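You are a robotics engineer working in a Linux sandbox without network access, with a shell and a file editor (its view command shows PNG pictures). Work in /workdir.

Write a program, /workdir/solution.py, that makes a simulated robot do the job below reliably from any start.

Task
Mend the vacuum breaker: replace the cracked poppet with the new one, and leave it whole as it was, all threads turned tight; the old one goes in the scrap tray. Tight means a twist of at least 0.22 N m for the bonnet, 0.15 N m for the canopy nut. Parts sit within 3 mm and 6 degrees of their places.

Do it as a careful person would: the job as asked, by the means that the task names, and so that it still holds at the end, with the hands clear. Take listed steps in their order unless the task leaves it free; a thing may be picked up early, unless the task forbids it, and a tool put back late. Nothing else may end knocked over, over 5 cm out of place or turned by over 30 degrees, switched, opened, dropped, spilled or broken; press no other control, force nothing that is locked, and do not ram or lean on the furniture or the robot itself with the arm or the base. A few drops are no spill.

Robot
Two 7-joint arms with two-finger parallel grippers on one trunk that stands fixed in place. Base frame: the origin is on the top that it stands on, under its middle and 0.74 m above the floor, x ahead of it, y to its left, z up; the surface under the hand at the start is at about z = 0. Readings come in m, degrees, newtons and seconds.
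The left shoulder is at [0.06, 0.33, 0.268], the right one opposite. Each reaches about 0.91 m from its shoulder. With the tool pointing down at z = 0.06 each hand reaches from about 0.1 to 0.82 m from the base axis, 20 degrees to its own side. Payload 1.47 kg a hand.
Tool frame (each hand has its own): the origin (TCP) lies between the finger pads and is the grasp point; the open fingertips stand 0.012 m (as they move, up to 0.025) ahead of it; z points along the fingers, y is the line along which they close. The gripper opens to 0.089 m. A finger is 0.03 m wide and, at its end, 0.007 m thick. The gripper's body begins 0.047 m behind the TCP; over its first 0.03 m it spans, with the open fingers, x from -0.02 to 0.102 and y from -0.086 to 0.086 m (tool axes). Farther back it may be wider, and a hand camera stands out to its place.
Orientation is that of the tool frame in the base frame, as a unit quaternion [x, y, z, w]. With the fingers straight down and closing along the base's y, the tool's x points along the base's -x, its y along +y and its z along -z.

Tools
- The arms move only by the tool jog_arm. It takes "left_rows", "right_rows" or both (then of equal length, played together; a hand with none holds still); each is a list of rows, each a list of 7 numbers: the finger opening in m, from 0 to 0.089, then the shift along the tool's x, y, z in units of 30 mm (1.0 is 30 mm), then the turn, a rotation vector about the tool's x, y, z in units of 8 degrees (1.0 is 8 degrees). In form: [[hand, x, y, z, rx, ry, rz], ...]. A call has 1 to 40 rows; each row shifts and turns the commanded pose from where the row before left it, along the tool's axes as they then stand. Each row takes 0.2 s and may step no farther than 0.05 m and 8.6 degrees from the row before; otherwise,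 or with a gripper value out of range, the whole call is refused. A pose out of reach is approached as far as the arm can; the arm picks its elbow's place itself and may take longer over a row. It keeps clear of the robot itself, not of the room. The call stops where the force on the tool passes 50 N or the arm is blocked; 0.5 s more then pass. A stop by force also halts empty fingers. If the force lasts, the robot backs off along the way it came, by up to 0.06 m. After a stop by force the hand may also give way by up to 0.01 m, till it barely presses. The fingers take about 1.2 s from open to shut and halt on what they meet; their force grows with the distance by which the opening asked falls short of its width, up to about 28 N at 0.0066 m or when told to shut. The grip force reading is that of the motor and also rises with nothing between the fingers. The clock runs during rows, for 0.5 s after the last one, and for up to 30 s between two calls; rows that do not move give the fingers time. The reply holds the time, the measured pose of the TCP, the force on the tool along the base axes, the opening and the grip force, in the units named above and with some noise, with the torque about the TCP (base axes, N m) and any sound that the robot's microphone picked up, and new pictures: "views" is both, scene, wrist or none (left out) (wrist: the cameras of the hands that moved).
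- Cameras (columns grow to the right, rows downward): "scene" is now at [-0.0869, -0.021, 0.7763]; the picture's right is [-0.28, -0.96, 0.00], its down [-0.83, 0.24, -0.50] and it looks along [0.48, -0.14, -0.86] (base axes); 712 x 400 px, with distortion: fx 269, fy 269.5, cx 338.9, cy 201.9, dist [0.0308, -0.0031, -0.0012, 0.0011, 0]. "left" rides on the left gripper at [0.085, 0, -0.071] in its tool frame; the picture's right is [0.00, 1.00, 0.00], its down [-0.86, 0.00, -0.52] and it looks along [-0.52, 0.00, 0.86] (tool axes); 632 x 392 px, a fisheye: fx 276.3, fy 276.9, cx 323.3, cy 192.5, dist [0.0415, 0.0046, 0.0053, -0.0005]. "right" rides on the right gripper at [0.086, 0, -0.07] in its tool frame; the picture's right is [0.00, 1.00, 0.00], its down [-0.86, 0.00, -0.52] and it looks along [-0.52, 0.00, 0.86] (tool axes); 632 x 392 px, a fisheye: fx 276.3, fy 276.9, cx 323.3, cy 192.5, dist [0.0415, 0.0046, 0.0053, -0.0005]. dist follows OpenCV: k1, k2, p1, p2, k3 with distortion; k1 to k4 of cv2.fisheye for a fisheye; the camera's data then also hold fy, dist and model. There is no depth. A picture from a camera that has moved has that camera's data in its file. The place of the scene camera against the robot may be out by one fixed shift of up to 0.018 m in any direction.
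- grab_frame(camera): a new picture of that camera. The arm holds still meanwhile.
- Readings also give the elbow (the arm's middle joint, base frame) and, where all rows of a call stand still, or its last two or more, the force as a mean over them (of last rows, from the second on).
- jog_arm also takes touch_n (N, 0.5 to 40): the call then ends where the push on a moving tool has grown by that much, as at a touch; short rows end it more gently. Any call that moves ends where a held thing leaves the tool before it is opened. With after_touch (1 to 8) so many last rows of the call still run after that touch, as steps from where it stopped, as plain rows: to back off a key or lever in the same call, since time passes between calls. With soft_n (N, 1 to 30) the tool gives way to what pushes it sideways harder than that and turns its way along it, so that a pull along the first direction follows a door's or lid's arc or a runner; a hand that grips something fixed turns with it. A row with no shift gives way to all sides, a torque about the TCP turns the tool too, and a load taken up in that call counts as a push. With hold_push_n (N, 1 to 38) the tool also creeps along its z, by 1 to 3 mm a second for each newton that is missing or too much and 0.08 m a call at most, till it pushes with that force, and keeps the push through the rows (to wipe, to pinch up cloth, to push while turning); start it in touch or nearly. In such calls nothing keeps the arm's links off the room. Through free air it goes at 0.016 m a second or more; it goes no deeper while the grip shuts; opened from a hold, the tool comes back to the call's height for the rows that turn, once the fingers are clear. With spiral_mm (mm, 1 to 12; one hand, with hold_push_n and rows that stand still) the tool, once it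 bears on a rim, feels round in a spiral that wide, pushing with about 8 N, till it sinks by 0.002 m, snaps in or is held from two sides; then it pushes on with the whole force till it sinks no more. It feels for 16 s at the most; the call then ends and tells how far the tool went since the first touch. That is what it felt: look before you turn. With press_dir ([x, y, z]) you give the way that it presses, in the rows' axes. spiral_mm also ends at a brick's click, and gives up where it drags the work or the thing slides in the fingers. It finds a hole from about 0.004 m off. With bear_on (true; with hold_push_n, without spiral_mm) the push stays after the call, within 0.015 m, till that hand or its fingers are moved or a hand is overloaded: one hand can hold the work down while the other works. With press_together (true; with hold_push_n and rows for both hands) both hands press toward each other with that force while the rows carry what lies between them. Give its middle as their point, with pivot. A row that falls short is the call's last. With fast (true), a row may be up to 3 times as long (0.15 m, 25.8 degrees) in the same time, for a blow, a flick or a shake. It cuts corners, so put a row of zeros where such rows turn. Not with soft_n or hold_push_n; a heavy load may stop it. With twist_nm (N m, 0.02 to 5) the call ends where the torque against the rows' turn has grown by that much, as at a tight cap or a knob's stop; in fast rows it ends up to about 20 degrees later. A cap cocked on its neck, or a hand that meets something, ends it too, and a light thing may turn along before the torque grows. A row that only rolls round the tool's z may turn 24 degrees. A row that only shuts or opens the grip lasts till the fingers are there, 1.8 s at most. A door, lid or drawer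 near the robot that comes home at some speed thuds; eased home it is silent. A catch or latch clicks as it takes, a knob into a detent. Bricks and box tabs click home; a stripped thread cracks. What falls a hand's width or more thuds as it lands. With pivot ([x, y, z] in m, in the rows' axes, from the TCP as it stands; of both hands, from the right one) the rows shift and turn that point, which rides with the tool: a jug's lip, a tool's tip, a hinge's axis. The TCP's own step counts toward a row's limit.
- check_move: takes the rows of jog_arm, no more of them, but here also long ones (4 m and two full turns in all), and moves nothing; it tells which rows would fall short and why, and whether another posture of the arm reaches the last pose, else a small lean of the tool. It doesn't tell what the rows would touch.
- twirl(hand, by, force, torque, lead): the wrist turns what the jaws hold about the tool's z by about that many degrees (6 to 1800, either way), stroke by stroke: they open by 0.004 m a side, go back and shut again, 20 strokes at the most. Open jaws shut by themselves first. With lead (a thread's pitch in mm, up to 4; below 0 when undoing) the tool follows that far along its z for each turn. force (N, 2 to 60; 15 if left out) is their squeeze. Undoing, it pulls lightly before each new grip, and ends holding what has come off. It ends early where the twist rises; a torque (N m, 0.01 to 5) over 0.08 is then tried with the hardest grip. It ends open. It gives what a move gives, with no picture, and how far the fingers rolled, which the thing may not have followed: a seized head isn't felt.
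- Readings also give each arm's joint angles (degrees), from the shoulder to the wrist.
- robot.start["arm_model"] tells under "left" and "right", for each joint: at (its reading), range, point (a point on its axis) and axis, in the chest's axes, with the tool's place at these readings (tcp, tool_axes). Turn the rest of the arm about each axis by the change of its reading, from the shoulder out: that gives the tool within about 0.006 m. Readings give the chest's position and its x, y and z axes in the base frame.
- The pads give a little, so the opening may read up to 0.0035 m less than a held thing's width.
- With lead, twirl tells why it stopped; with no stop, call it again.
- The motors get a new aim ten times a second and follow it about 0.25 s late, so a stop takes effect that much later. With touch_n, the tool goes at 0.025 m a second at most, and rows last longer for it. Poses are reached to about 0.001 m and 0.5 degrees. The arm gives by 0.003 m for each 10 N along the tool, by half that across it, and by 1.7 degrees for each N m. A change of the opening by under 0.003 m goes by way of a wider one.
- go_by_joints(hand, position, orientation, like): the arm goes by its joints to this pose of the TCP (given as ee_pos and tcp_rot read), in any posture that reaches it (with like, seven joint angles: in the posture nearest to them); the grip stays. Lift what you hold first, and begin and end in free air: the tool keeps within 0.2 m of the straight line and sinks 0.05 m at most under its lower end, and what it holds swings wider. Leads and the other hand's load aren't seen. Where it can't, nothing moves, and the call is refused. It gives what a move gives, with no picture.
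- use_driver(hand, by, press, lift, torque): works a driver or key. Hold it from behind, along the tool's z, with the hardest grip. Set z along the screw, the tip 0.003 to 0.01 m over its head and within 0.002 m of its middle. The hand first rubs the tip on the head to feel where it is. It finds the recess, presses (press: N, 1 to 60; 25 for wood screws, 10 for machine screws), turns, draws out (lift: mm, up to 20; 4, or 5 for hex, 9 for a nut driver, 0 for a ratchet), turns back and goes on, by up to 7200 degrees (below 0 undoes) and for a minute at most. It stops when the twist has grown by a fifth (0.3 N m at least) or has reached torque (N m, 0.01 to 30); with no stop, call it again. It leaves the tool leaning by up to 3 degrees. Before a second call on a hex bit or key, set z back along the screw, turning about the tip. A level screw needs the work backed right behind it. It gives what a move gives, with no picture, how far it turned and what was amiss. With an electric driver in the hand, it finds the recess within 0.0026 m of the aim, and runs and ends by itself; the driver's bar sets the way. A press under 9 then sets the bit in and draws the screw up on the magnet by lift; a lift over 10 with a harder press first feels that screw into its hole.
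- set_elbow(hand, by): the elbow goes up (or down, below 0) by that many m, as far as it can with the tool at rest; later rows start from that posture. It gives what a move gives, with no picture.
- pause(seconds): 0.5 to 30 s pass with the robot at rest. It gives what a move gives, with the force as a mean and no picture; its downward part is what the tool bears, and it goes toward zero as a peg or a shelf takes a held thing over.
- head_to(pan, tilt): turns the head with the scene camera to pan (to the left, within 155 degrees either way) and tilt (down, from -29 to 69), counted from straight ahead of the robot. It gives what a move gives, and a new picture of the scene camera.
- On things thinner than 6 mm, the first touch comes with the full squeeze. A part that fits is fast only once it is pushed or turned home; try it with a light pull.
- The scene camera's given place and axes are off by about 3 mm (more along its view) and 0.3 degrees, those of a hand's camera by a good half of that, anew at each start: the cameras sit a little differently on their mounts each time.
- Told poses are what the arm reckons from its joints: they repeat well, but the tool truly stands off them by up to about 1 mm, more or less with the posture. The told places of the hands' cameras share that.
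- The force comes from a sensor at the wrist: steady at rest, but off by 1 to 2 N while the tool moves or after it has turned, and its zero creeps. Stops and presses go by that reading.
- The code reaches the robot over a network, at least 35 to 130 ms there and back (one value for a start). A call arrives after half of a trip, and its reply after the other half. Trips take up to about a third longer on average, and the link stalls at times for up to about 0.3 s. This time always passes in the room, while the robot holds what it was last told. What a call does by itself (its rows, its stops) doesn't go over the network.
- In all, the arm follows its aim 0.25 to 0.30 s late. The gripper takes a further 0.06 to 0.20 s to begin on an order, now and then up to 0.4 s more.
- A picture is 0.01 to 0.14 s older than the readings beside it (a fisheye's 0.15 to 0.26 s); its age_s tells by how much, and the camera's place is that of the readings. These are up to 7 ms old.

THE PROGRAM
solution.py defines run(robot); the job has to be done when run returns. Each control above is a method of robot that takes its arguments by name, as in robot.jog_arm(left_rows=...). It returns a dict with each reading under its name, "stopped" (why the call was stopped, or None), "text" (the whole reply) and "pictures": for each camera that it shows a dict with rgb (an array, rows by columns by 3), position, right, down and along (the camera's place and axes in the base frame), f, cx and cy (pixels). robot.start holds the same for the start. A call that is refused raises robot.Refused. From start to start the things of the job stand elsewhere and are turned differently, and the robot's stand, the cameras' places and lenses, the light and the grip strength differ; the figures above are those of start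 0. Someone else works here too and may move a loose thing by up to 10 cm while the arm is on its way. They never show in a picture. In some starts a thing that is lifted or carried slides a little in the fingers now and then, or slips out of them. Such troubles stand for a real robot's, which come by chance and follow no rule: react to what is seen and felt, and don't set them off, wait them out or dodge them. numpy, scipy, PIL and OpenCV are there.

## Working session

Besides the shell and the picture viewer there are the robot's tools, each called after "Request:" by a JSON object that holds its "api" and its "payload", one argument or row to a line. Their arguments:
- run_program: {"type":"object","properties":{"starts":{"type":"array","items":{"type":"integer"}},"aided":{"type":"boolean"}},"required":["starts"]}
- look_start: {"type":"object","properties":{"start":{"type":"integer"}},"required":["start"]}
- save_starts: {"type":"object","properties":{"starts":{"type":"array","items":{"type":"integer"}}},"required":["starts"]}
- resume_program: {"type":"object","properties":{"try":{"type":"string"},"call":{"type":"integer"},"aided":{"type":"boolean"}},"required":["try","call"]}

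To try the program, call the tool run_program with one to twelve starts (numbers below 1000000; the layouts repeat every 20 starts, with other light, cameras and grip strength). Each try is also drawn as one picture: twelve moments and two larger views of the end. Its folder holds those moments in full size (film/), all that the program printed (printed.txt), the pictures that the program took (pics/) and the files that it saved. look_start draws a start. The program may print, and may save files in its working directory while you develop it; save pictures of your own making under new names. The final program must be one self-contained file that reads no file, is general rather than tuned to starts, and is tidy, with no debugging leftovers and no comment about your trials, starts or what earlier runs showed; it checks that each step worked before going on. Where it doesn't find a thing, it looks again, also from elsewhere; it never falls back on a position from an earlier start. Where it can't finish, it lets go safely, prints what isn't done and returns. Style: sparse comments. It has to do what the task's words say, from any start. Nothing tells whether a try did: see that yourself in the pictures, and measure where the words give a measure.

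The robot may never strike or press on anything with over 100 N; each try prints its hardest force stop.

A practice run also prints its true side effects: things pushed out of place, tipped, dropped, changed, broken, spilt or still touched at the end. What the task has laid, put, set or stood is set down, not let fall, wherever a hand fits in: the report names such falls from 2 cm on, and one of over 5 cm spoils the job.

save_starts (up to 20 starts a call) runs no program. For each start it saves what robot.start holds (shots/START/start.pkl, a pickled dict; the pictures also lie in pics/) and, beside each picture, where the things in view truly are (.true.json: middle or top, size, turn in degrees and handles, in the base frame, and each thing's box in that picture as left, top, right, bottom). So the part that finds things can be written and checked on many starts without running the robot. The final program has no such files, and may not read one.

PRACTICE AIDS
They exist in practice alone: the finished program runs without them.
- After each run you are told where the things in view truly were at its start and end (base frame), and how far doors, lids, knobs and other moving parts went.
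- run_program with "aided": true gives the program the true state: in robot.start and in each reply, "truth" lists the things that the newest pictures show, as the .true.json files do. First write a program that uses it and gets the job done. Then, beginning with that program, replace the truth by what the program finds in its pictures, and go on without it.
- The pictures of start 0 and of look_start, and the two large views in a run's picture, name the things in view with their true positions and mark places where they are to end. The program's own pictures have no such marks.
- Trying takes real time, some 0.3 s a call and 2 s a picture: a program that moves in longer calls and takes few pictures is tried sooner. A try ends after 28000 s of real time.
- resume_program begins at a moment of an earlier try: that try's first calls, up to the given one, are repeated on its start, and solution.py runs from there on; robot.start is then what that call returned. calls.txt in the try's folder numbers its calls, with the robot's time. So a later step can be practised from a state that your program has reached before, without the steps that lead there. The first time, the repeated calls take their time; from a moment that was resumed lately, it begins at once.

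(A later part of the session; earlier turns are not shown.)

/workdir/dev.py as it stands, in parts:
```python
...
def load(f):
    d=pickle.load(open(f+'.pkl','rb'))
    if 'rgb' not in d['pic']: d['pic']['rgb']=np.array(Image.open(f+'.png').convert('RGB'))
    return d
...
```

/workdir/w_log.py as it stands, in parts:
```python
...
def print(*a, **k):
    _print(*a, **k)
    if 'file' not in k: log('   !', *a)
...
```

Request:
{"api": "run_program", "payload": {
  "starts": [44,45,46,47,48,49,50,51,52,53,54,55],
  "aided": false
}}

```text
start 44: the program ran to its end; ended at 623 s after 306 calls; force stops 0; side effects: none; picture: runs/037_start44/film.png
truly, at the start (base frame, m): new poppet middle [0.438, -0.078, 0.029], turned -21.0 degrees; canopy middle [0.37, -0.073, 0.14], turned -90.0 degrees; bonnet middle [0.37, -0.073, 0.139], turned -90.0 degrees; canopy nut middle [0.37, -0.073, 0.167], turned -90.0 degrees; scrap top [0.216, -0.042, 0.004], turned 151.0 degrees; faucet handle middle [0.375, 0.092, 0.017], turned -90.0 degrees; blue cartridge middle [0.295, 0.092, 0.025], turned -90.0 degrees; leaflet middle [0.591, -0.263, 0.133], turned -87.0 degrees; red button middle [0.375, 0.167, 0.008], turned -90.0 degrees; spout cap middle [0.45, 0.162, 0.01], turned -90.0 degrees; bonnet nut middle [0.295, 0.167, 0.011], turned -90.0 degrees; handle flange middle [0.215, 0.092, 0.019], turned -90.0 degrees; scrap tray middle [0.216, -0.042, 0.014], turned 151.0 degrees; seat seal middle [0.215, 0.167, 0.005], turned -90.0 degrees; swivel spout middle [0.235, 0.34, 0.053], turned 0.0 degrees; leaflet middle [0.591, 0.367, 0.133], turned -90.0 degrees
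truly, at the end (base frame, m): canopy middle [0.37, -0.074, 0.14], turned -91.0 degrees; bonnet middle [0.37, -0.073, 0.139], turned -121.0 degrees; canopy nut middle [0.37, -0.073, 0.167], turned -141.0 degrees; cracked poppet middle [0.219, -0.045, 0.033], turned -105.0 degrees; scrap top [0.216, -0.042, 0.004], turned 151.0 degrees; scrap tray middle [0.216, -0.042, 0.014], turned 151.0 degrees; handle flange middle [0.215, 0.092, 0.019], turned -90.0 degrees; blue cartridge middle [0.295, 0.092, 0.025], turned -90.0 degrees; faucet handle middle [0.375, 0.092, 0.017], turned -90.0 degrees; seat seal middle [0.215, 0.167, 0.005], turned -90.0 degrees; bonnet nut middle [0.295, 0.167, 0.011], turned -90.0 degrees; red button middle [0.375, 0.167, 0.008], turned -90.0 degrees; spout cap middle [0.45, 0.162, 0.01], turned -90.0 degrees; swivel spout middle [0.235, 0.34, 0.053], turned 0.0 degrees
The vacuum breaker is mended.

start 45: the program ran to its end; ended at 651 s after 336 calls; force stops 0; side effects: none; picture: runs/037_start45/film.png
truly, at the start (base frame, m): new poppet middle [0.157, -0.196, 0.029], turned -112.0 degrees; canopy middle [0.32, -0.073, 0.14], turned -90.0 degrees; bonnet middle [0.32, -0.073, 0.139], turned -90.0 degrees; canopy nut middle [0.32, -0.073, 0.167], turned -90.0 degrees; scrap top [0.169, -0.069, 0.004], turned -179.0 degrees; faucet handle middle [0.325, 0.092, 0.017], turned -90.0 degrees; spout cap middle [0.4, 0.162, 0.01], turned -90.0 degrees; blue cartridge middle [0.245, 0.092, 0.025], turned -90.0 degrees; red button middle [0.325, 0.167, 0.008], turned -90.0 degrees; bonnet nut middle [0.245, 0.167, 0.011], turned -90.0 degrees; handle flange middle [0.165, 0.092, 0.019], turned -90.0 degrees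; leaflet middle [0.526, -0.227, 0.133], turned -91.0 degrees; scrap tray middle [0.169, -0.069, 0.014], turned -179.0 degrees; seat seal middle [0.165, 0.167, 0.005], turned -90.0 degrees; leaflet middle [0.541, 0.367, 0.133], turned -90.0 degrees
truly, at the end (base frame, m): canopy middle [0.32, -0.074, 0.14], turned -90.0 degrees; bonnet middle [0.32, -0.073, 0.139], turned -122.0 degrees; canopy nut middle [0.32, -0.073, 0.167], turned -142.0 degrees; cracked poppet middle [0.17, -0.071, 0.033], turned -107.0 degrees; scrap top [0.169, -0.069, 0.004], turned -179.0 degrees; scrap tray middle [0.169, -0.069, 0.014], turned -179.0 degrees; handle flange middle [0.165, 0.092, 0.019], turned -90.0 degrees; blue cartridge middle [0.245, 0.092, 0.025], turned -90.0 degrees; faucet handle middle [0.325, 0.092, 0.017], turned -90.0 degrees; seat seal middle [0.165, 0.167, 0.005], turned -90.0 degrees; bonnet nut middle [0.245, 0.167, 0.011], turned -90.0 degrees; red button middle [0.325, 0.167, 0.008], turned -90.0 degrees; leaflet middle [0.526, -0.227, 0.133], turned -91.0 degrees; spout cap middle [0.4, 0.162, 0.01], turned -90.0 degrees
The vacuum breaker is mended.

start 46: the program ran to its end; ended at 604 s after 306 calls; force stops 0; side effects: none; picture: runs/037_start46/film.png
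truly, at the start (base frame, m): new poppet middle [0.198, -0.185, 0.029], turned -113.0 degrees; canopy middle [0.37, -0.073, 0.14], turned -90.0 degrees; bonnet middle [0.37, -0.073, 0.139], turned -90.0 degrees; canopy nut middle [0.37, -0.073, 0.167], turned -90.0 degrees; scrap top [0.242, -0.029, 0.004], turned -80.0 degrees; leaflet middle [0.577, -0.251, 0.133], turned -88.0 degrees; faucet handle middle [0.375, 0.092, 0.017], turned -90.0 degrees; blue cartridge middle [0.295, 0.092, 0.025], turned -90.0 degrees; handle flange middle [0.215, 0.092, 0.019], turned -90.0 degrees; scrap tray middle [0.242, -0.029, 0.014], turned -80.0 degrees; bonnet nut middle [0.295, 0.167, 0.011], turned -90.0 degrees; red button middle [0.375, 0.167, 0.008], turned -90.0 degrees; seat seal middle [0.215, 0.167, 0.005], turned -90.0 degrees; spout cap middle [0.45, 0.162, 0.01], turned -90.0 degrees
truly, at the end (base frame, m): canopy middle [0.37, -0.074, 0.14], turned -91.0 degrees; bonnet middle [0.37, -0.073, 0.139], turned -122.0 degrees; canopy nut middle [0.37, -0.073, 0.167], turned -138.0 degrees; cracked poppet middle [0.246, -0.03, 0.033], turned -100.0 degrees; scrap top [0.242, -0.029, 0.004], turned -81.0 degrees; scrap tray middle [0.242, -0.029, 0.014], turned -81.0 degrees; handle flange middle [0.215, 0.092, 0.019], turned -90.0 degrees; blue cartridge middle [0.295, 0.092, 0.025], turned -90.0 degrees; faucet handle middle [0.375, 0.092, 0.017], turned -90.0 degrees; bonnet nut middle [0.295, 0.167, 0.011], turned -90.0 degrees; seat seal middle [0.215, 0.167, 0.005], turned -90.0 degrees; red button middle [0.375, 0.167, 0.008], turned -90.0 degrees; spout cap middle [0.45, 0.162, 0.01], turned -90.0 degrees; swivel spout middle [0.235, 0.34, 0.053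], turned 0.0 degrees; leaflet middle [0.577, -0.251, 0.133], turned -88.0 degrees
The vacuum breaker is mended.

start 47: the program ran to its end; ended at 627 s after 308 calls; force stops 0; side effects: none; picture: runs/037_start47/film.png
truly, at the start (base frame, m): new poppet middle [0.245, -0.295, 0.029], turned -170.0 degrees; canopy middle [0.42, -0.173, 0.14], turned -90.0 degrees; canopy nut middle [0.42, -0.173, 0.167], turned -90.0 degrees; scrap top [0.28, -0.123, 0.004], turned -90.0 degrees; faucet handle middle [0.425, -0.008, 0.017], turned -90.0 degrees; blue cartridge middle [0.345, -0.008, 0.025], turned -90.0 degrees; leaflet middle [0.638, -0.274, 0.133], turned -92.0 degrees; bonnet nut middle [0.345, 0.067, 0.011], turned -90.0 degrees; red button middle [0.425, 0.067, 0.008], turned -90.0 degrees; handle flange middle [0.265, -0.008, 0.019], turned -90.0 degrees; spout cap middle [0.5, 0.062, 0.01], turned -90.0 degrees; seat seal middle [0.265, 0.067, 0.005], turned -90.0 degrees; scrap tray middle [0.28, -0.123, 0.014], turned -90.0 degrees; swivel spout middle [0.285, 0.24, 0.053], turned 0.0 degrees
truly, at the end (base frame, m): canopy middle [0.42, -0.172, 0.14], turned -90.0 degrees; bonnet middle [0.42, -0.173, 0.139], turned -121.0 degrees; canopy nut middle [0.42, -0.173, 0.167], turned -140.0 degrees; cracked poppet middle [0.279, -0.125, 0.033], turned -100.0 degrees; scrap top [0.28, -0.123, 0.004], turned -90.0 degrees; scrap tray middle [0.28, -0.123, 0.014], turned -90.0 degrees; handle flange middle [0.265, -0.008, 0.019], turned -90.0 degrees; blue cartridge middle [0.345, -0.008, 0.025], turned -90.0 degrees; faucet handle middle [0.425, -0.008, 0.017], turned -90.0 degrees; bonnet nut middle [0.345, 0.067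, 0.011], turned -90.0 degrees; seat seal middle [0.265, 0.067, 0.005], turned -90.0 degrees; red button middle [0.425, 0.067, 0.008], turned -90.0 degrees; spout cap middle [0.5, 0.062, 0.01], turned -90.0 degrees; leaflet middle [0.638, -0.274, 0.133], turned -92.0 degrees; swivel spout middle [0.285, 0.24, 0.053], turned 0.0 degrees
The vacuum breaker is mended.

start 48: the program ran to its end; ended at 657 s after 357 calls; force stops 0; side effects: none; picture: runs/037_start48/film.png
truly, at the start (base frame, m): new poppet middle [0.17, -0.28, 0.029], turned -40.0 degrees; canopy middle [0.37, -0.173, 0.14], turned -90.0 degrees; bonnet middle [0.37, -0.173, 0.139], turned -90.0 degrees; canopy nut middle [0.37, -0.173, 0.167], turned -90.0 degrees; scrap top [0.23, -0.123, 0.004], turned -90.0 degrees; faucet handle middle [0.375, -0.008, 0.017], turned -90.0 degrees; blue cartridge middle [0.295, -0.008, 0.025], turned -90.0 degrees; red button middle [0.375, 0.067, 0.008], turned -90.0 degrees; spout cap middle [0.45, 0.062, 0.01], turned -90.0 degrees; bonnet nut middle [0.295, 0.067, 0.011], turned -90.0 degrees; handle flange middle [0.215, -0.008, 0.019], turned -90.0 degrees; scrap tray middle [0.23, -0.123, 0.014], turned -90.0 degrees; leaflet middle [0.59, -0.26, 0.133], turned -87.0 degrees; seat seal middle [0.215, 0.067, 0.005], turned -90.0 degrees; swivel spout middle [0.235, 0.24, 0.053], turned 0.0 degrees; leaflet middle [0.591, 0.267, 0.133], turned -90.0 degrees
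truly, at the end (base frame, m): canopy middle [0.37, -0.173, 0.14], turned 16.0 degrees; bonnet middle [0.37, -0.173, 0.139], turned -121.0 degrees; canopy nut middle [0.37, -0.173, 0.167], turned -121.0 degrees; cracked poppet middle [0.235, -0.125, 0.033], turned -100.0 degrees; scrap top [0.23, -0.123, 0.004], turned -90.0 degrees; scrap tray middle [0.23, -0.123, 0.014], turned -90.0 degrees; handle flange middle [0.215, -0.008, 0.019], turned -90.0 degrees; blue cartridge middle [0.295, -0.008, 0.025], turned -90.0 degrees; faucet handle middle [0.375, -0.008, 0.017], turned -90.0 degrees; bonnet nut middle [0.295, 0.067, 0.011], turned -90.0 degrees; seat seal middle [0.215, 0.067, 0.005], turned -90.0 degrees; red button middle [0.375, 0.067, 0.008], turned -90.0 degrees; spout cap middle [0.45, 0.062, 0.01], turned -90.0 degrees; leaflet middle [0.59, -0.26, 0.133], turned -87.0 degrees; swivel spout middle [0.235, 0.24, 0.053], turned 0.0 degrees
The vacuum breaker is mended.

start 49: the program ran to its end; ended at 715 s after 374 calls; force stops 0; side effects: none; picture: runs/037_start49/film.png
truly, at the start (base frame, m): new poppet middle [0.377, 0.017, 0.029], turned 30.0 degrees; canopy middle [0.37, -0.073, 0.14], turned -90.0 degrees; canopy nut middle [0.37, -0.073, 0.167], turned -90.0 degrees; scrap top [0.262, -0.021, 0.004], turned -125.0 degrees; faucet handle middle [0.375, 0.092, 0.017], turned -90.0 degrees; blue cartridge middle [0.295, 0.092, 0.025], turned -90.0 degrees; red button middle [0.375, 0.167, 0.008], turned -90.0 degrees; bonnet nut middle [0.295, 0.167, 0.011], turned -90.0 degrees; spout cap middle [0.45, 0.162, 0.01], turned -90.0 degrees; leaflet middle [0.569, -0.261, 0.133], turned -88.0 degrees;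 handle flange middle [0.215, 0.092, 0.019], turned -90.0 degrees; scrap tray middle [0.262, -0.021, 0.014], turned -125.0 degrees; seat seal middle [0.215, 0.167, 0.005], turned -90.0 degrees; swivel spout middle [0.235, 0.34, 0.053], turned 0.0 degrees; leaflet middle [0.591, 0.367, 0.133], turned -90.0 degrees
truly, at the end (base frame, m): canopy middle [0.37, -0.074, 0.14], turned -91.0 degrees; bonnet middle [0.37, -0.073, 0.139], turned -125.0 degrees; canopy nut middle [0.37, -0.073, 0.167], turned 44.0 degrees; cracked poppet middle [0.264, -0.021, 0.033], turned -97.0 degrees; scrap top [0.262, -0.021, 0.004], turned -125.0 degrees; scrap tray middle [0.262, -0.021, 0.014], turned -125.0 degrees; handle flange middle [0.215, 0.092, 0.019], turned -90.0 degrees; blue cartridge middle [0.295, 0.092, 0.025], turned -90.0 degrees; faucet handle middle [0.375, 0.092, 0.017], turned -90.0 degrees; bonnet nut middle [0.295, 0.167, 0.011], turned -90.0 degrees; seat seal middle [0.215, 0.167, 0.005], turned -90.0 degrees; red button middle [0.375, 0.167, 0.008], turned -90.0 degrees; spout cap middle [0.45, 0.162, 0.01], turned -90.0 degrees; swivel spout middle [0.235, 0.34, 0.053], turned 0.0 degrees; leaflet middle [0.569, -0.261, 0.133], turned -88.0 degrees
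Trying again: the canopy nut is not in the fingers.
The vacuum breaker is mended.

start 50: the program ran to its end; ended at 613 s after 309 calls; force stops 0; side effects: none; picture: runs/037_start50/film.png
truly, at the start (base frame, m): new poppet middle [0.28, -0.236, 0.029], turned -118.0 degrees; canopy middle [0.42, -0.173, 0.14], turned -90.0 degrees; canopy nut middle [0.42, -0.173, 0.167], turned -90.0 degrees; scrap top [0.28, -0.123, 0.004], turned -90.0 degrees; leaflet middle [0.59, -0.231, 0.133], turned -89.0 degrees; faucet handle middle [0.425, -0.008, 0.017], turned -90.0 degrees; blue cartridge middle [0.345, -0.008, 0.025], turned -90.0 degrees; handle flange middle [0.265, -0.008, 0.019], turned -90.0 degrees; bonnet nut middle [0.345, 0.067, 0.011], turned -90.0 degrees; red button middle [0.425, 0.067, 0.008], turned -90.0 degrees; scrap tray middle [0.28, -0.123, 0.014], turned -90.0 degrees; spout cap middle [0.5, 0.062, 0.01], turned -90.0 degrees; seat seal middle [0.265, 0.067, 0.005], turned -90.0 degrees
truly, at the end (base frame, m): canopy middle [0.42, -0.173, 0.14], turned -168.0 degrees; bonnet middle [0.42, -0.173, 0.139], turned -29.0 degrees; canopy nut middle [0.42, -0.173, 0.167], turned 78.0 degrees; cracked poppet middle [0.28, -0.125, 0.033], turned -100.0 degrees; scrap top [0.28, -0.123, 0.004], turned -90.0 degrees; scrap tray middle [0.28, -0.123, 0.014], turned -90.0 degrees; handle flange middle [0.265, -0.008, 0.019], turned -90.0 degrees; blue cartridge middle [0.345, -0.008, 0.025], turned -90.0 degrees; faucet handle middle [0.425, -0.008, 0.017], turned -90.0 degrees; bonnet nut middle [0.345, 0.067, 0.011], turned -90.0 degrees; seat seal middle [0.265, 0.067, 0.005], turned -90.0 degrees; red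 button middle [0.425, 0.067, 0.008], turned -90.0 degrees; leaflet middle [0.59, -0.231, 0.133], turned -89.0 degrees; spout cap middle [0.5, 0.062, 0.01], turned -90.0 degrees; swivel spout middle [0.285, 0.241, 0.053], turned 0.0 degrees
The vacuum breaker is mended.

start 51: the program ran to its end; ended at 599 s after 310 calls; force stops 0; side effects: none; picture: runs/037_start51/film.png
truly, at the start (base frame, m): new poppet middle [0.287, -0.21, 0.029], turned -85.0 degrees; canopy middle [0.37, -0.073, 0.14], turned -90.0 degrees; canopy nut middle [0.37, -0.073, 0.167], turned -90.0 degrees; scrap top [0.191, -0.06, 0.004], turned 125.0 degrees; faucet handle middle [0.375, 0.092, 0.017], turned -90.0 degrees; leaflet middle [0.563, -0.179, 0.133], turned -100.0 degrees; blue cartridge middle [0.295, 0.092, 0.025], turned -90.0 degrees; red button middle [0.375, 0.167, 0.008], turned -90.0 degrees; spout cap middle [0.45, 0.162, 0.01], turned -90.0 degrees; bonnet nut middle [0.295, 0.167, 0.011], turned -90.0 degrees; handle flange middle [0.215, 0.092, 0.019], turned -90.0 degrees
truly, at the end (base frame, m): canopy middle [0.371, -0.073, 0.14], turned -91.0 degrees; canopy nut middle [0.37, -0.073, 0.167], turned -140.0 degrees; cracked poppet middle [0.195, -0.064, 0.033], turned -124.0 degrees; scrap top [0.191, -0.06, 0.004], turned 125.0 degrees; scrap tray middle [0.191, -0.06, 0.014], turned 125.0 degrees; handle flange middle [0.215, 0.092, 0.019], turned -90.0 degrees; blue cartridge middle [0.295, 0.092, 0.025], turned -90.0 degrees; faucet handle middle [0.375, 0.092, 0.017], turned -90.0 degrees; seat seal middle [0.215, 0.167, 0.005], turned -90.0 degrees; bonnet nut middle [0.295, 0.167, 0.011], turned -90.0 degrees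; red button middle [0.375, 0.167, 0.008], turned -90.0 degrees; leaflet middle [0.563, -0.179, 0.133], turned -100.0 degrees; spout cap middle [0.45, 0.162, 0.01], turned -90.0 degrees
The vacuum breaker is mended.

start 52: the program ran to its end; ended at 622 s after 318 calls; force stops 0; side effects: none; picture: runs/037_start52/film.png
truly, at the start (base frame, m): new poppet middle [0.199, -0.19, 0.029], turned 147.0 degrees; canopy middle [0.37, -0.073, 0.14], turned -90.0 degrees; canopy nut middle [0.37, -0.073, 0.167], turned -90.0 degrees; scrap top [0.23, -0.023, 0.004], turned -90.0 degrees; leaflet middle [0.587, -0.242, 0.133], turned -93.0 degrees; faucet handle middle [0.375, 0.092, 0.017], turned -90.0 degrees; scrap tray middle [0.23, -0.023, 0.014], turned -90.0 degrees
truly, at the end (base frame, m): canopy middle [0.37, -0.073, 0.14], turned 143.0 degrees; bonnet middle [0.37, -0.073, 0.139], turned 174.0 degrees; canopy nut middle [0.37, -0.073, 0.167], turned -51.0 degrees; cracked poppet middle [0.23, -0.024, 0.033], turned -102.0 degrees; scrap top [0.23, -0.023, 0.004], turned -90.0 degrees; scrap tray middle [0.23, -0.023, 0.014], turned -90.0 degrees; handle flange middle [0.215, 0.092, 0.019], turned -90.0 degrees; blue cartridge middle [0.295, 0.092, 0.025], turned -90.0 degrees; faucet handle middle [0.375, 0.092, 0.017], turned -90.0 degrees; bonnet nut middle [0.295, 0.167, 0.011], turned -90.0 degrees; seat seal middle [0.215, 0.167, 0.005], turned -90.0 degrees; red button middle [0.375, 0.167, 0.008], turned -90.0 degrees; spout cap middle [0.45, 0.162, 0.01], turned -90.0 degrees; swivel spout middle [0.235, 0.34, 0.053], turned 0.0 degrees
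The vacuum breaker is mended.

start 53: the program ran to its end; ended at 639 s after 319 calls; force stops 0; side effects: none; picture: runs/037_start53/film.png
truly, at the start (base frame, m): new poppet middle [0.284, -0.131, 0.029], turned -47.0 degrees; canopy middle [0.37, -0.073, 0.14], turned -90.0 degrees; canopy nut middle [0.37, -0.073, 0.167], turned -90.0 degrees; scrap top [0.173, -0.125, 0.004], turned -77.0 degrees; blue cartridge middle [0.295, 0.092, 0.025], turned -90.0 degrees; faucet handle middle [0.375, 0.092, 0.017], turned -90.0 degrees; handle flange middle [0.215, 0.092, 0.019], turned -90.0 degrees; bonnet nut middle [0.295, 0.167, 0.011], turned -90.0 degrees; red button middle [0.375, 0.167, 0.008], turned -90.0 degrees; seat seal middle [0.215, 0.167, 0.005], turned -90.0 degrees; spout cap middle [0.45, 0.162, 0.01], turned -90.0 degrees; leaflet middle [0.538, -0.178, 0.133], turned -87.0 degrees; scrap tray middle [0.173, -0.125, 0.014], turned -77.0 degrees; swivel spout middle [0.235, 0.34, 0.053], turned 0.0 degrees
truly, at the end (base frame, m): canopy middle [0.37, -0.073, 0.14], turned -90.0 degrees; bonnet middle [0.37, -0.073, 0.139], turned 176.0 degrees; canopy nut middle [0.37, -0.073, 0.167], turned -141.0 degrees; cracked poppet middle [0.175, -0.125, 0.033], turned -114.0 degrees; scrap top [0.173, -0.125, 0.004], turned -77.0 degrees; scrap tray middle [0.173, -0.125, 0.014], turned -77.0 degrees; handle flange middle [0.215, 0.092, 0.019], turned -90.0 degrees; blue cartridge middle [0.295, 0.092, 0.025], turned -90.0 degrees; faucet handle middle [0.375, 0.092, 0.017], turned -90.0 degrees; seat seal middle [0.215, 0.167, 0.005], turned -90.0 degrees; leaflet middle [0.538, -0.178, 0.133], turned -87.0 degrees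; bonnet nut middle [0.295, 0.167, 0.011], turned -90.0 degrees; red button middle [0.375, 0.167, 0.008], turned -90.0 degrees
The vacuum breaker is mended.

start 54: the program ran to its end; ended at 611 s after 309 calls; force stops 0; side effects: none; picture: runs/037_start54/film.png
truly, at the start (base frame, m): new poppet middle [0.321, -0.194, 0.029], turned 117.0 degrees; canopy middle [0.42, -0.073, 0.14], turned -90.0 degrees; bonnet middle [0.42, -0.073, 0.139], turned -90.0 degrees; canopy nut middle [0.42, -0.073, 0.167], turned -90.0 degrees; scrap top [0.28, -0.023, 0.004], turned -90.0 degrees; faucet handle middle [0.425, 0.092, 0.017], turned -90.0 degrees; blue cartridge middle [0.345, 0.092, 0.025], turned -90.0 degrees; handle flange middle [0.265, 0.092, 0.019], turned -90.0 degrees; bonnet nut middle [0.345, 0.167, 0.011], turned -90.0 degrees; scrap tray middle [0.28, -0.023, 0.014], turned -90.0 degrees; red button middle [0.425, 0.167, 0.008], turned -90.0 degrees; spout cap middle [0.5, 0.162, 0.01], turned -90.0 degrees; seat seal middle [0.265, 0.167, 0.005], turned -90.0 degrees; leaflet middle [0.616, -0.182, 0.133], turned -82.0 degrees; swivel spout middle [0.285, 0.34, 0.053], turned 0.0 degrees
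truly, at the end (base frame, m): canopy middle [0.42, -0.074, 0.14], turned -92.0 degrees; bonnet middle [0.42, -0.073, 0.139], turned -127.0 degrees; canopy nut middle [0.42, -0.073, 0.167], turned -137.0 degrees; cracked poppet middle [0.286, -0.026, 0.033], turned -99.0 degrees; scrap top [0.28, -0.023, 0.004], turned -90.0 degrees; scrap tray middle [0.28, -0.023, 0.014], turned -90.0 degrees; handle flange middle [0.265, 0.092, 0.019], turned -90.0 degrees; blue cartridge middle [0.345, 0.092, 0.025], turned -90.0 degrees; faucet handle middle [0.425, 0.092, 0.017], turned -90.0 degrees; bonnet nut middle [0.345, 0.167, 0.011], turned -90.0 degrees; seat seal middle [0.265, 0.167, 0.005], turned -90.0 degrees; red button middle [0.425, 0.167, 0.008], turned -90.0 degrees; spout cap middle [0.5, 0.162, 0.01], turned -90.0 degrees; leaflet middle [0.616, -0.182, 0.133], turned -82.0 degrees; swivel spout middle [0.285, 0.34, 0.053], turned 0.0 degrees
The vacuum breaker is mended.

start 55: the program ran to its end; ended at 605 s after 305 calls; force stops 0; side effects: none; picture: runs/037_start55/film.png
truly, at the start (base frame, m): new poppet middle [0.253, -0.17, 0.029], turned 135.0 degrees; canopy middle [0.37, -0.073, 0.14], turned -90.0 degrees; bonnet middle [0.37, -0.073, 0.139], turned -90.0 degrees; canopy nut middle [0.37, -0.073, 0.167], turned -90.0 degrees; scrap top [0.23, -0.023, 0.004], turned -90.0 degrees; leaflet middle [0.558, -0.231, 0.133], turned -89.0 degrees; faucet handle middle [0.375, 0.092, 0.017], turned -90.0 degrees; spout cap middle [0.45, 0.162, 0.01], turned -90.0 degrees; blue cartridge middle [0.295, 0.092, 0.025], turned -90.0 degrees; red button middle [0.375, 0.167, 0.008], turned -90.0 degrees; bonnet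 nut middle [0.295, 0.167, 0.011], turned -90.0 degrees; scrap tray middle [0.23, -0.023, 0.014], turned -90.0 degrees; handle flange middle [0.215, 0.092, 0.019], turned -90.0 degrees
truly, at the end (base frame, m): canopy middle [0.37, -0.073, 0.14], turned -91.0 degrees; bonnet middle [0.37, -0.073, 0.139], turned -121.0 degrees; canopy nut middle [0.37, -0.073, 0.167], turned -137.0 degrees; cracked poppet middle [0.235, -0.025, 0.033], turned -101.0 degrees; scrap top [0.23, -0.023, 0.004], turned -90.0 degrees; scrap tray middle [0.23, -0.023, 0.014], turned -90.0 degrees; handle flange middle [0.215, 0.092, 0.019], turned -90.0 degrees; blue cartridge middle [0.295, 0.092, 0.025], turned -90.0 degrees; faucet handle middle [0.375, 0.092, 0.017], turned -90.0 degrees; bonnet nut middle [0.295, 0.167, 0.011], turned -90.0 degrees; seat seal middle [0.215, 0.167, 0.005], turned -90.0 degrees; red button middle [0.375, 0.167, 0.008], turned -90.0 degrees; spout cap middle [0.45, 0.162, 0.01], turned -90.0 degrees; leaflet middle [0.558, -0.231, 0.133], turned -89.0 degrees; swivel spout middle [0.235, 0.34, 0.053], turned 0.0 degrees
The vacuum breaker is mended.
```

```bash
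cd /workdir && ls runs/037_start49 runs/037_start49/film | tr '\n' ' '; ls runs/037_start49/pics | tail -8 | tr '\n' ' '; echo; tail -14 runs/037_start49/calls.txt | cut -c1-220; cat runs/037_start49/pics/$(ls runs/037_start49/pics | grep json | tail -1) | tr -d ' \n' | cut -c1-400
```

```text
runs/037_start49: calls.txt film film.png pics printed.txt solution.py  runs/037_start49/film: 00_0s.png 01_23s.png 02_64s.png 03_88s.png 04_111s.png 05_166s.png 06_217s.png 07_307s.png 08_386s.png 09_477s.png 10_658s.png 11_715s.png 413_left.json 413_left.png 415_left.json 415_left.png 418_left.json 418_left.png 419_left.json 419_left.png 
361 700.2 s jog_arm
362 701.2 s jog_arm
363 702.5 s jog_arm
364 703.3 s jog_arm
365 705.3 s jog_arm
366 706.1 s jog_arm
367 706.3 s check_move
368 708.3 s jog_arm
369 709.1 s jog_arm
370 710.2 s jog_arm
371 711.4 s jog_arm
372 713.4 s jog_arm
373 713.5 s check_move
374 714.9 s jog_arm
{"position":[0.1783,-0.022,0.2893],"right":[-0.0097,1.0,0.0015],"down":[0.8555,0.0074,0.5176],"along":[0.5176,0.0063,-0.8556],"f":276.3,"cx":323.3,"cy":192.5,"fy":276.9,"dist":[0.0415,0.0046,0.0053,-0.0005],"model":"fisheye","age_s":0.228}
```

View /workdir/runs/037_start49/film.png

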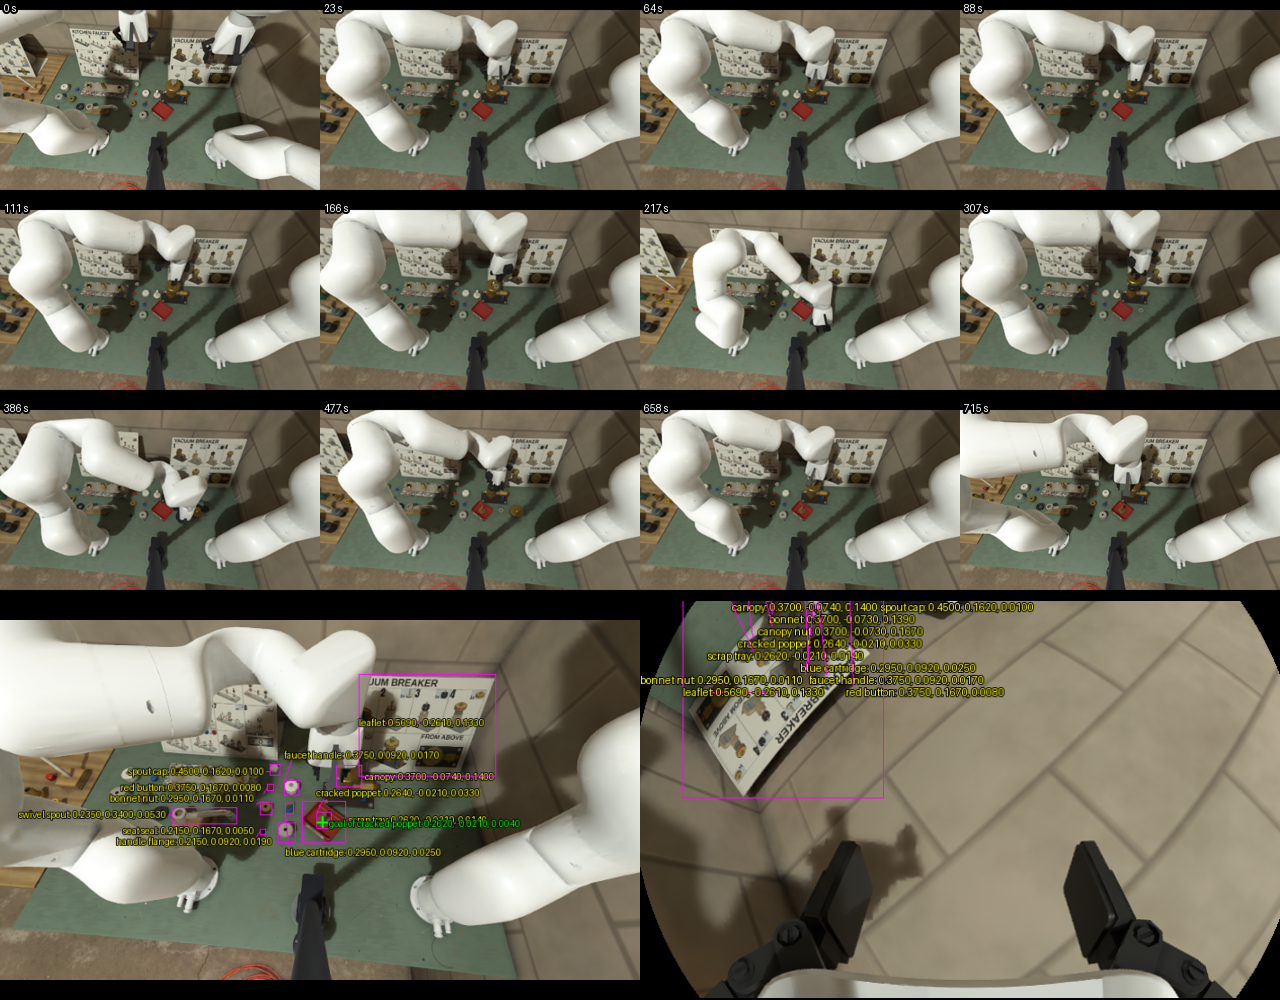

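```bash
cd /workdir && cmp solution.py backup_037.py && cat > t49.py <<'P'
import glob,json,re,cv2,numpy as np
ims=[]
for s in range(44,56):
    F=sorted(glob.glob(f'runs/037_start{s}/pics/*_left.json')); P=[json.load(open(f)) for f in F]
    z=np.array([p['position'][2] for p in P])
    i=[k for k in range(len(F)-1) if abs(z[k]-0.245)<0.004 and abs(z[k+1]-0.245)<0.004][-1]
    row=[]
    for k,box in ((i,(110,290,233,413)),(len(F)-1,(20,392,137,509))):
        im=cv2.imread(F[k][:-5]+'.png')[box[0]:box[1],box[2]:box[3]]
        row.append(cv2.resize((255*(im/255)**0.7).astype(np.uint8),(200,200),interpolation=cv2.INTER_AREA))
    im=np.hstack(row); cv2.putText(im,str(s),(3,16),0,0.55,(0,255,255),2); ims.append(im)
cv2.imwrite('m.png',np.vstack([np.hstack(ims[i:i+3]) for i in range(0,12,3)]))
T={'bon':[],'nut':[]}
for f in glob.glob('runs/03[25]_*/log.txt'):
    idle={};last={}
    for l in open(f):
        m=re.match(r'\d+ \S+ (bon|nut) (\S*tighten\S*) .* Tz (\S+)',l)
        if not m: continue
        if m[2].endswith('grip_mounted.move'): idle[m[1]]=float(m[3])
        if m[2].endswith('tighten.turn'): last[m[1]]=float(m[3])-idle[m[1]]
    for k in last: T[k].append(round(last[k],2))
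for k in T: print(k,len(T[k]),min(T[k]),max(T[k]))
P
python3 t49.py; grep -n "#" solution.py | cut -c1-130
```

```text
bon 16 0.41 0.81
nut 15 0.29 0.41
34:    drums: tuple  # radius, bottom, top, tint; the fingers take the second
35:    rings: tuple  # round edges: radius, height, weight (below 0 where there must be none)
36:    hold: float  # height of the fingertips
37:    seat: float  # height of its foot in the whole breaker
38:    leans: tuple = ()  # how its axis leans when it has fallen over
39:    rights: float = 60.0  # the lean up to which it rights itself
41:    thread: float = 0.0  # degrees from free to tight
381:        self.weights = 0.2 + np.maximum(normals @ self.axes[2], 0)  # upright sides mirror the mat
```

View /workdir/m.png

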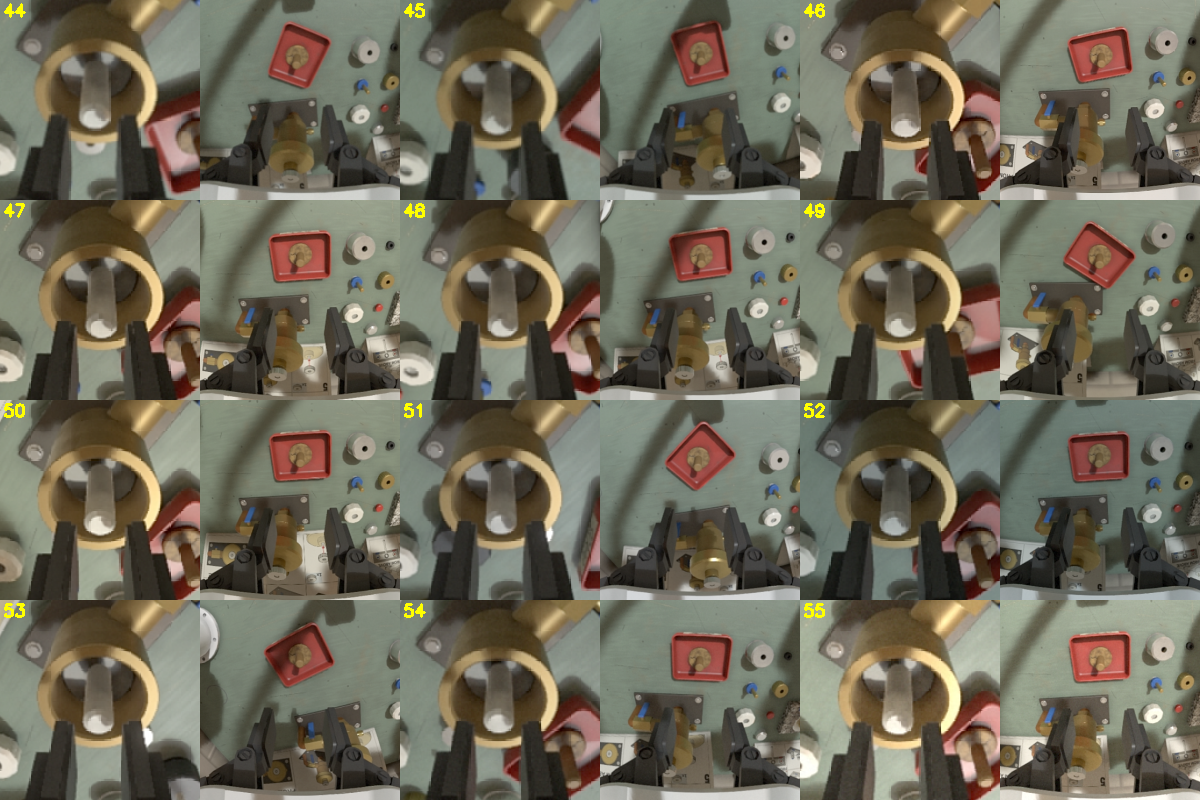

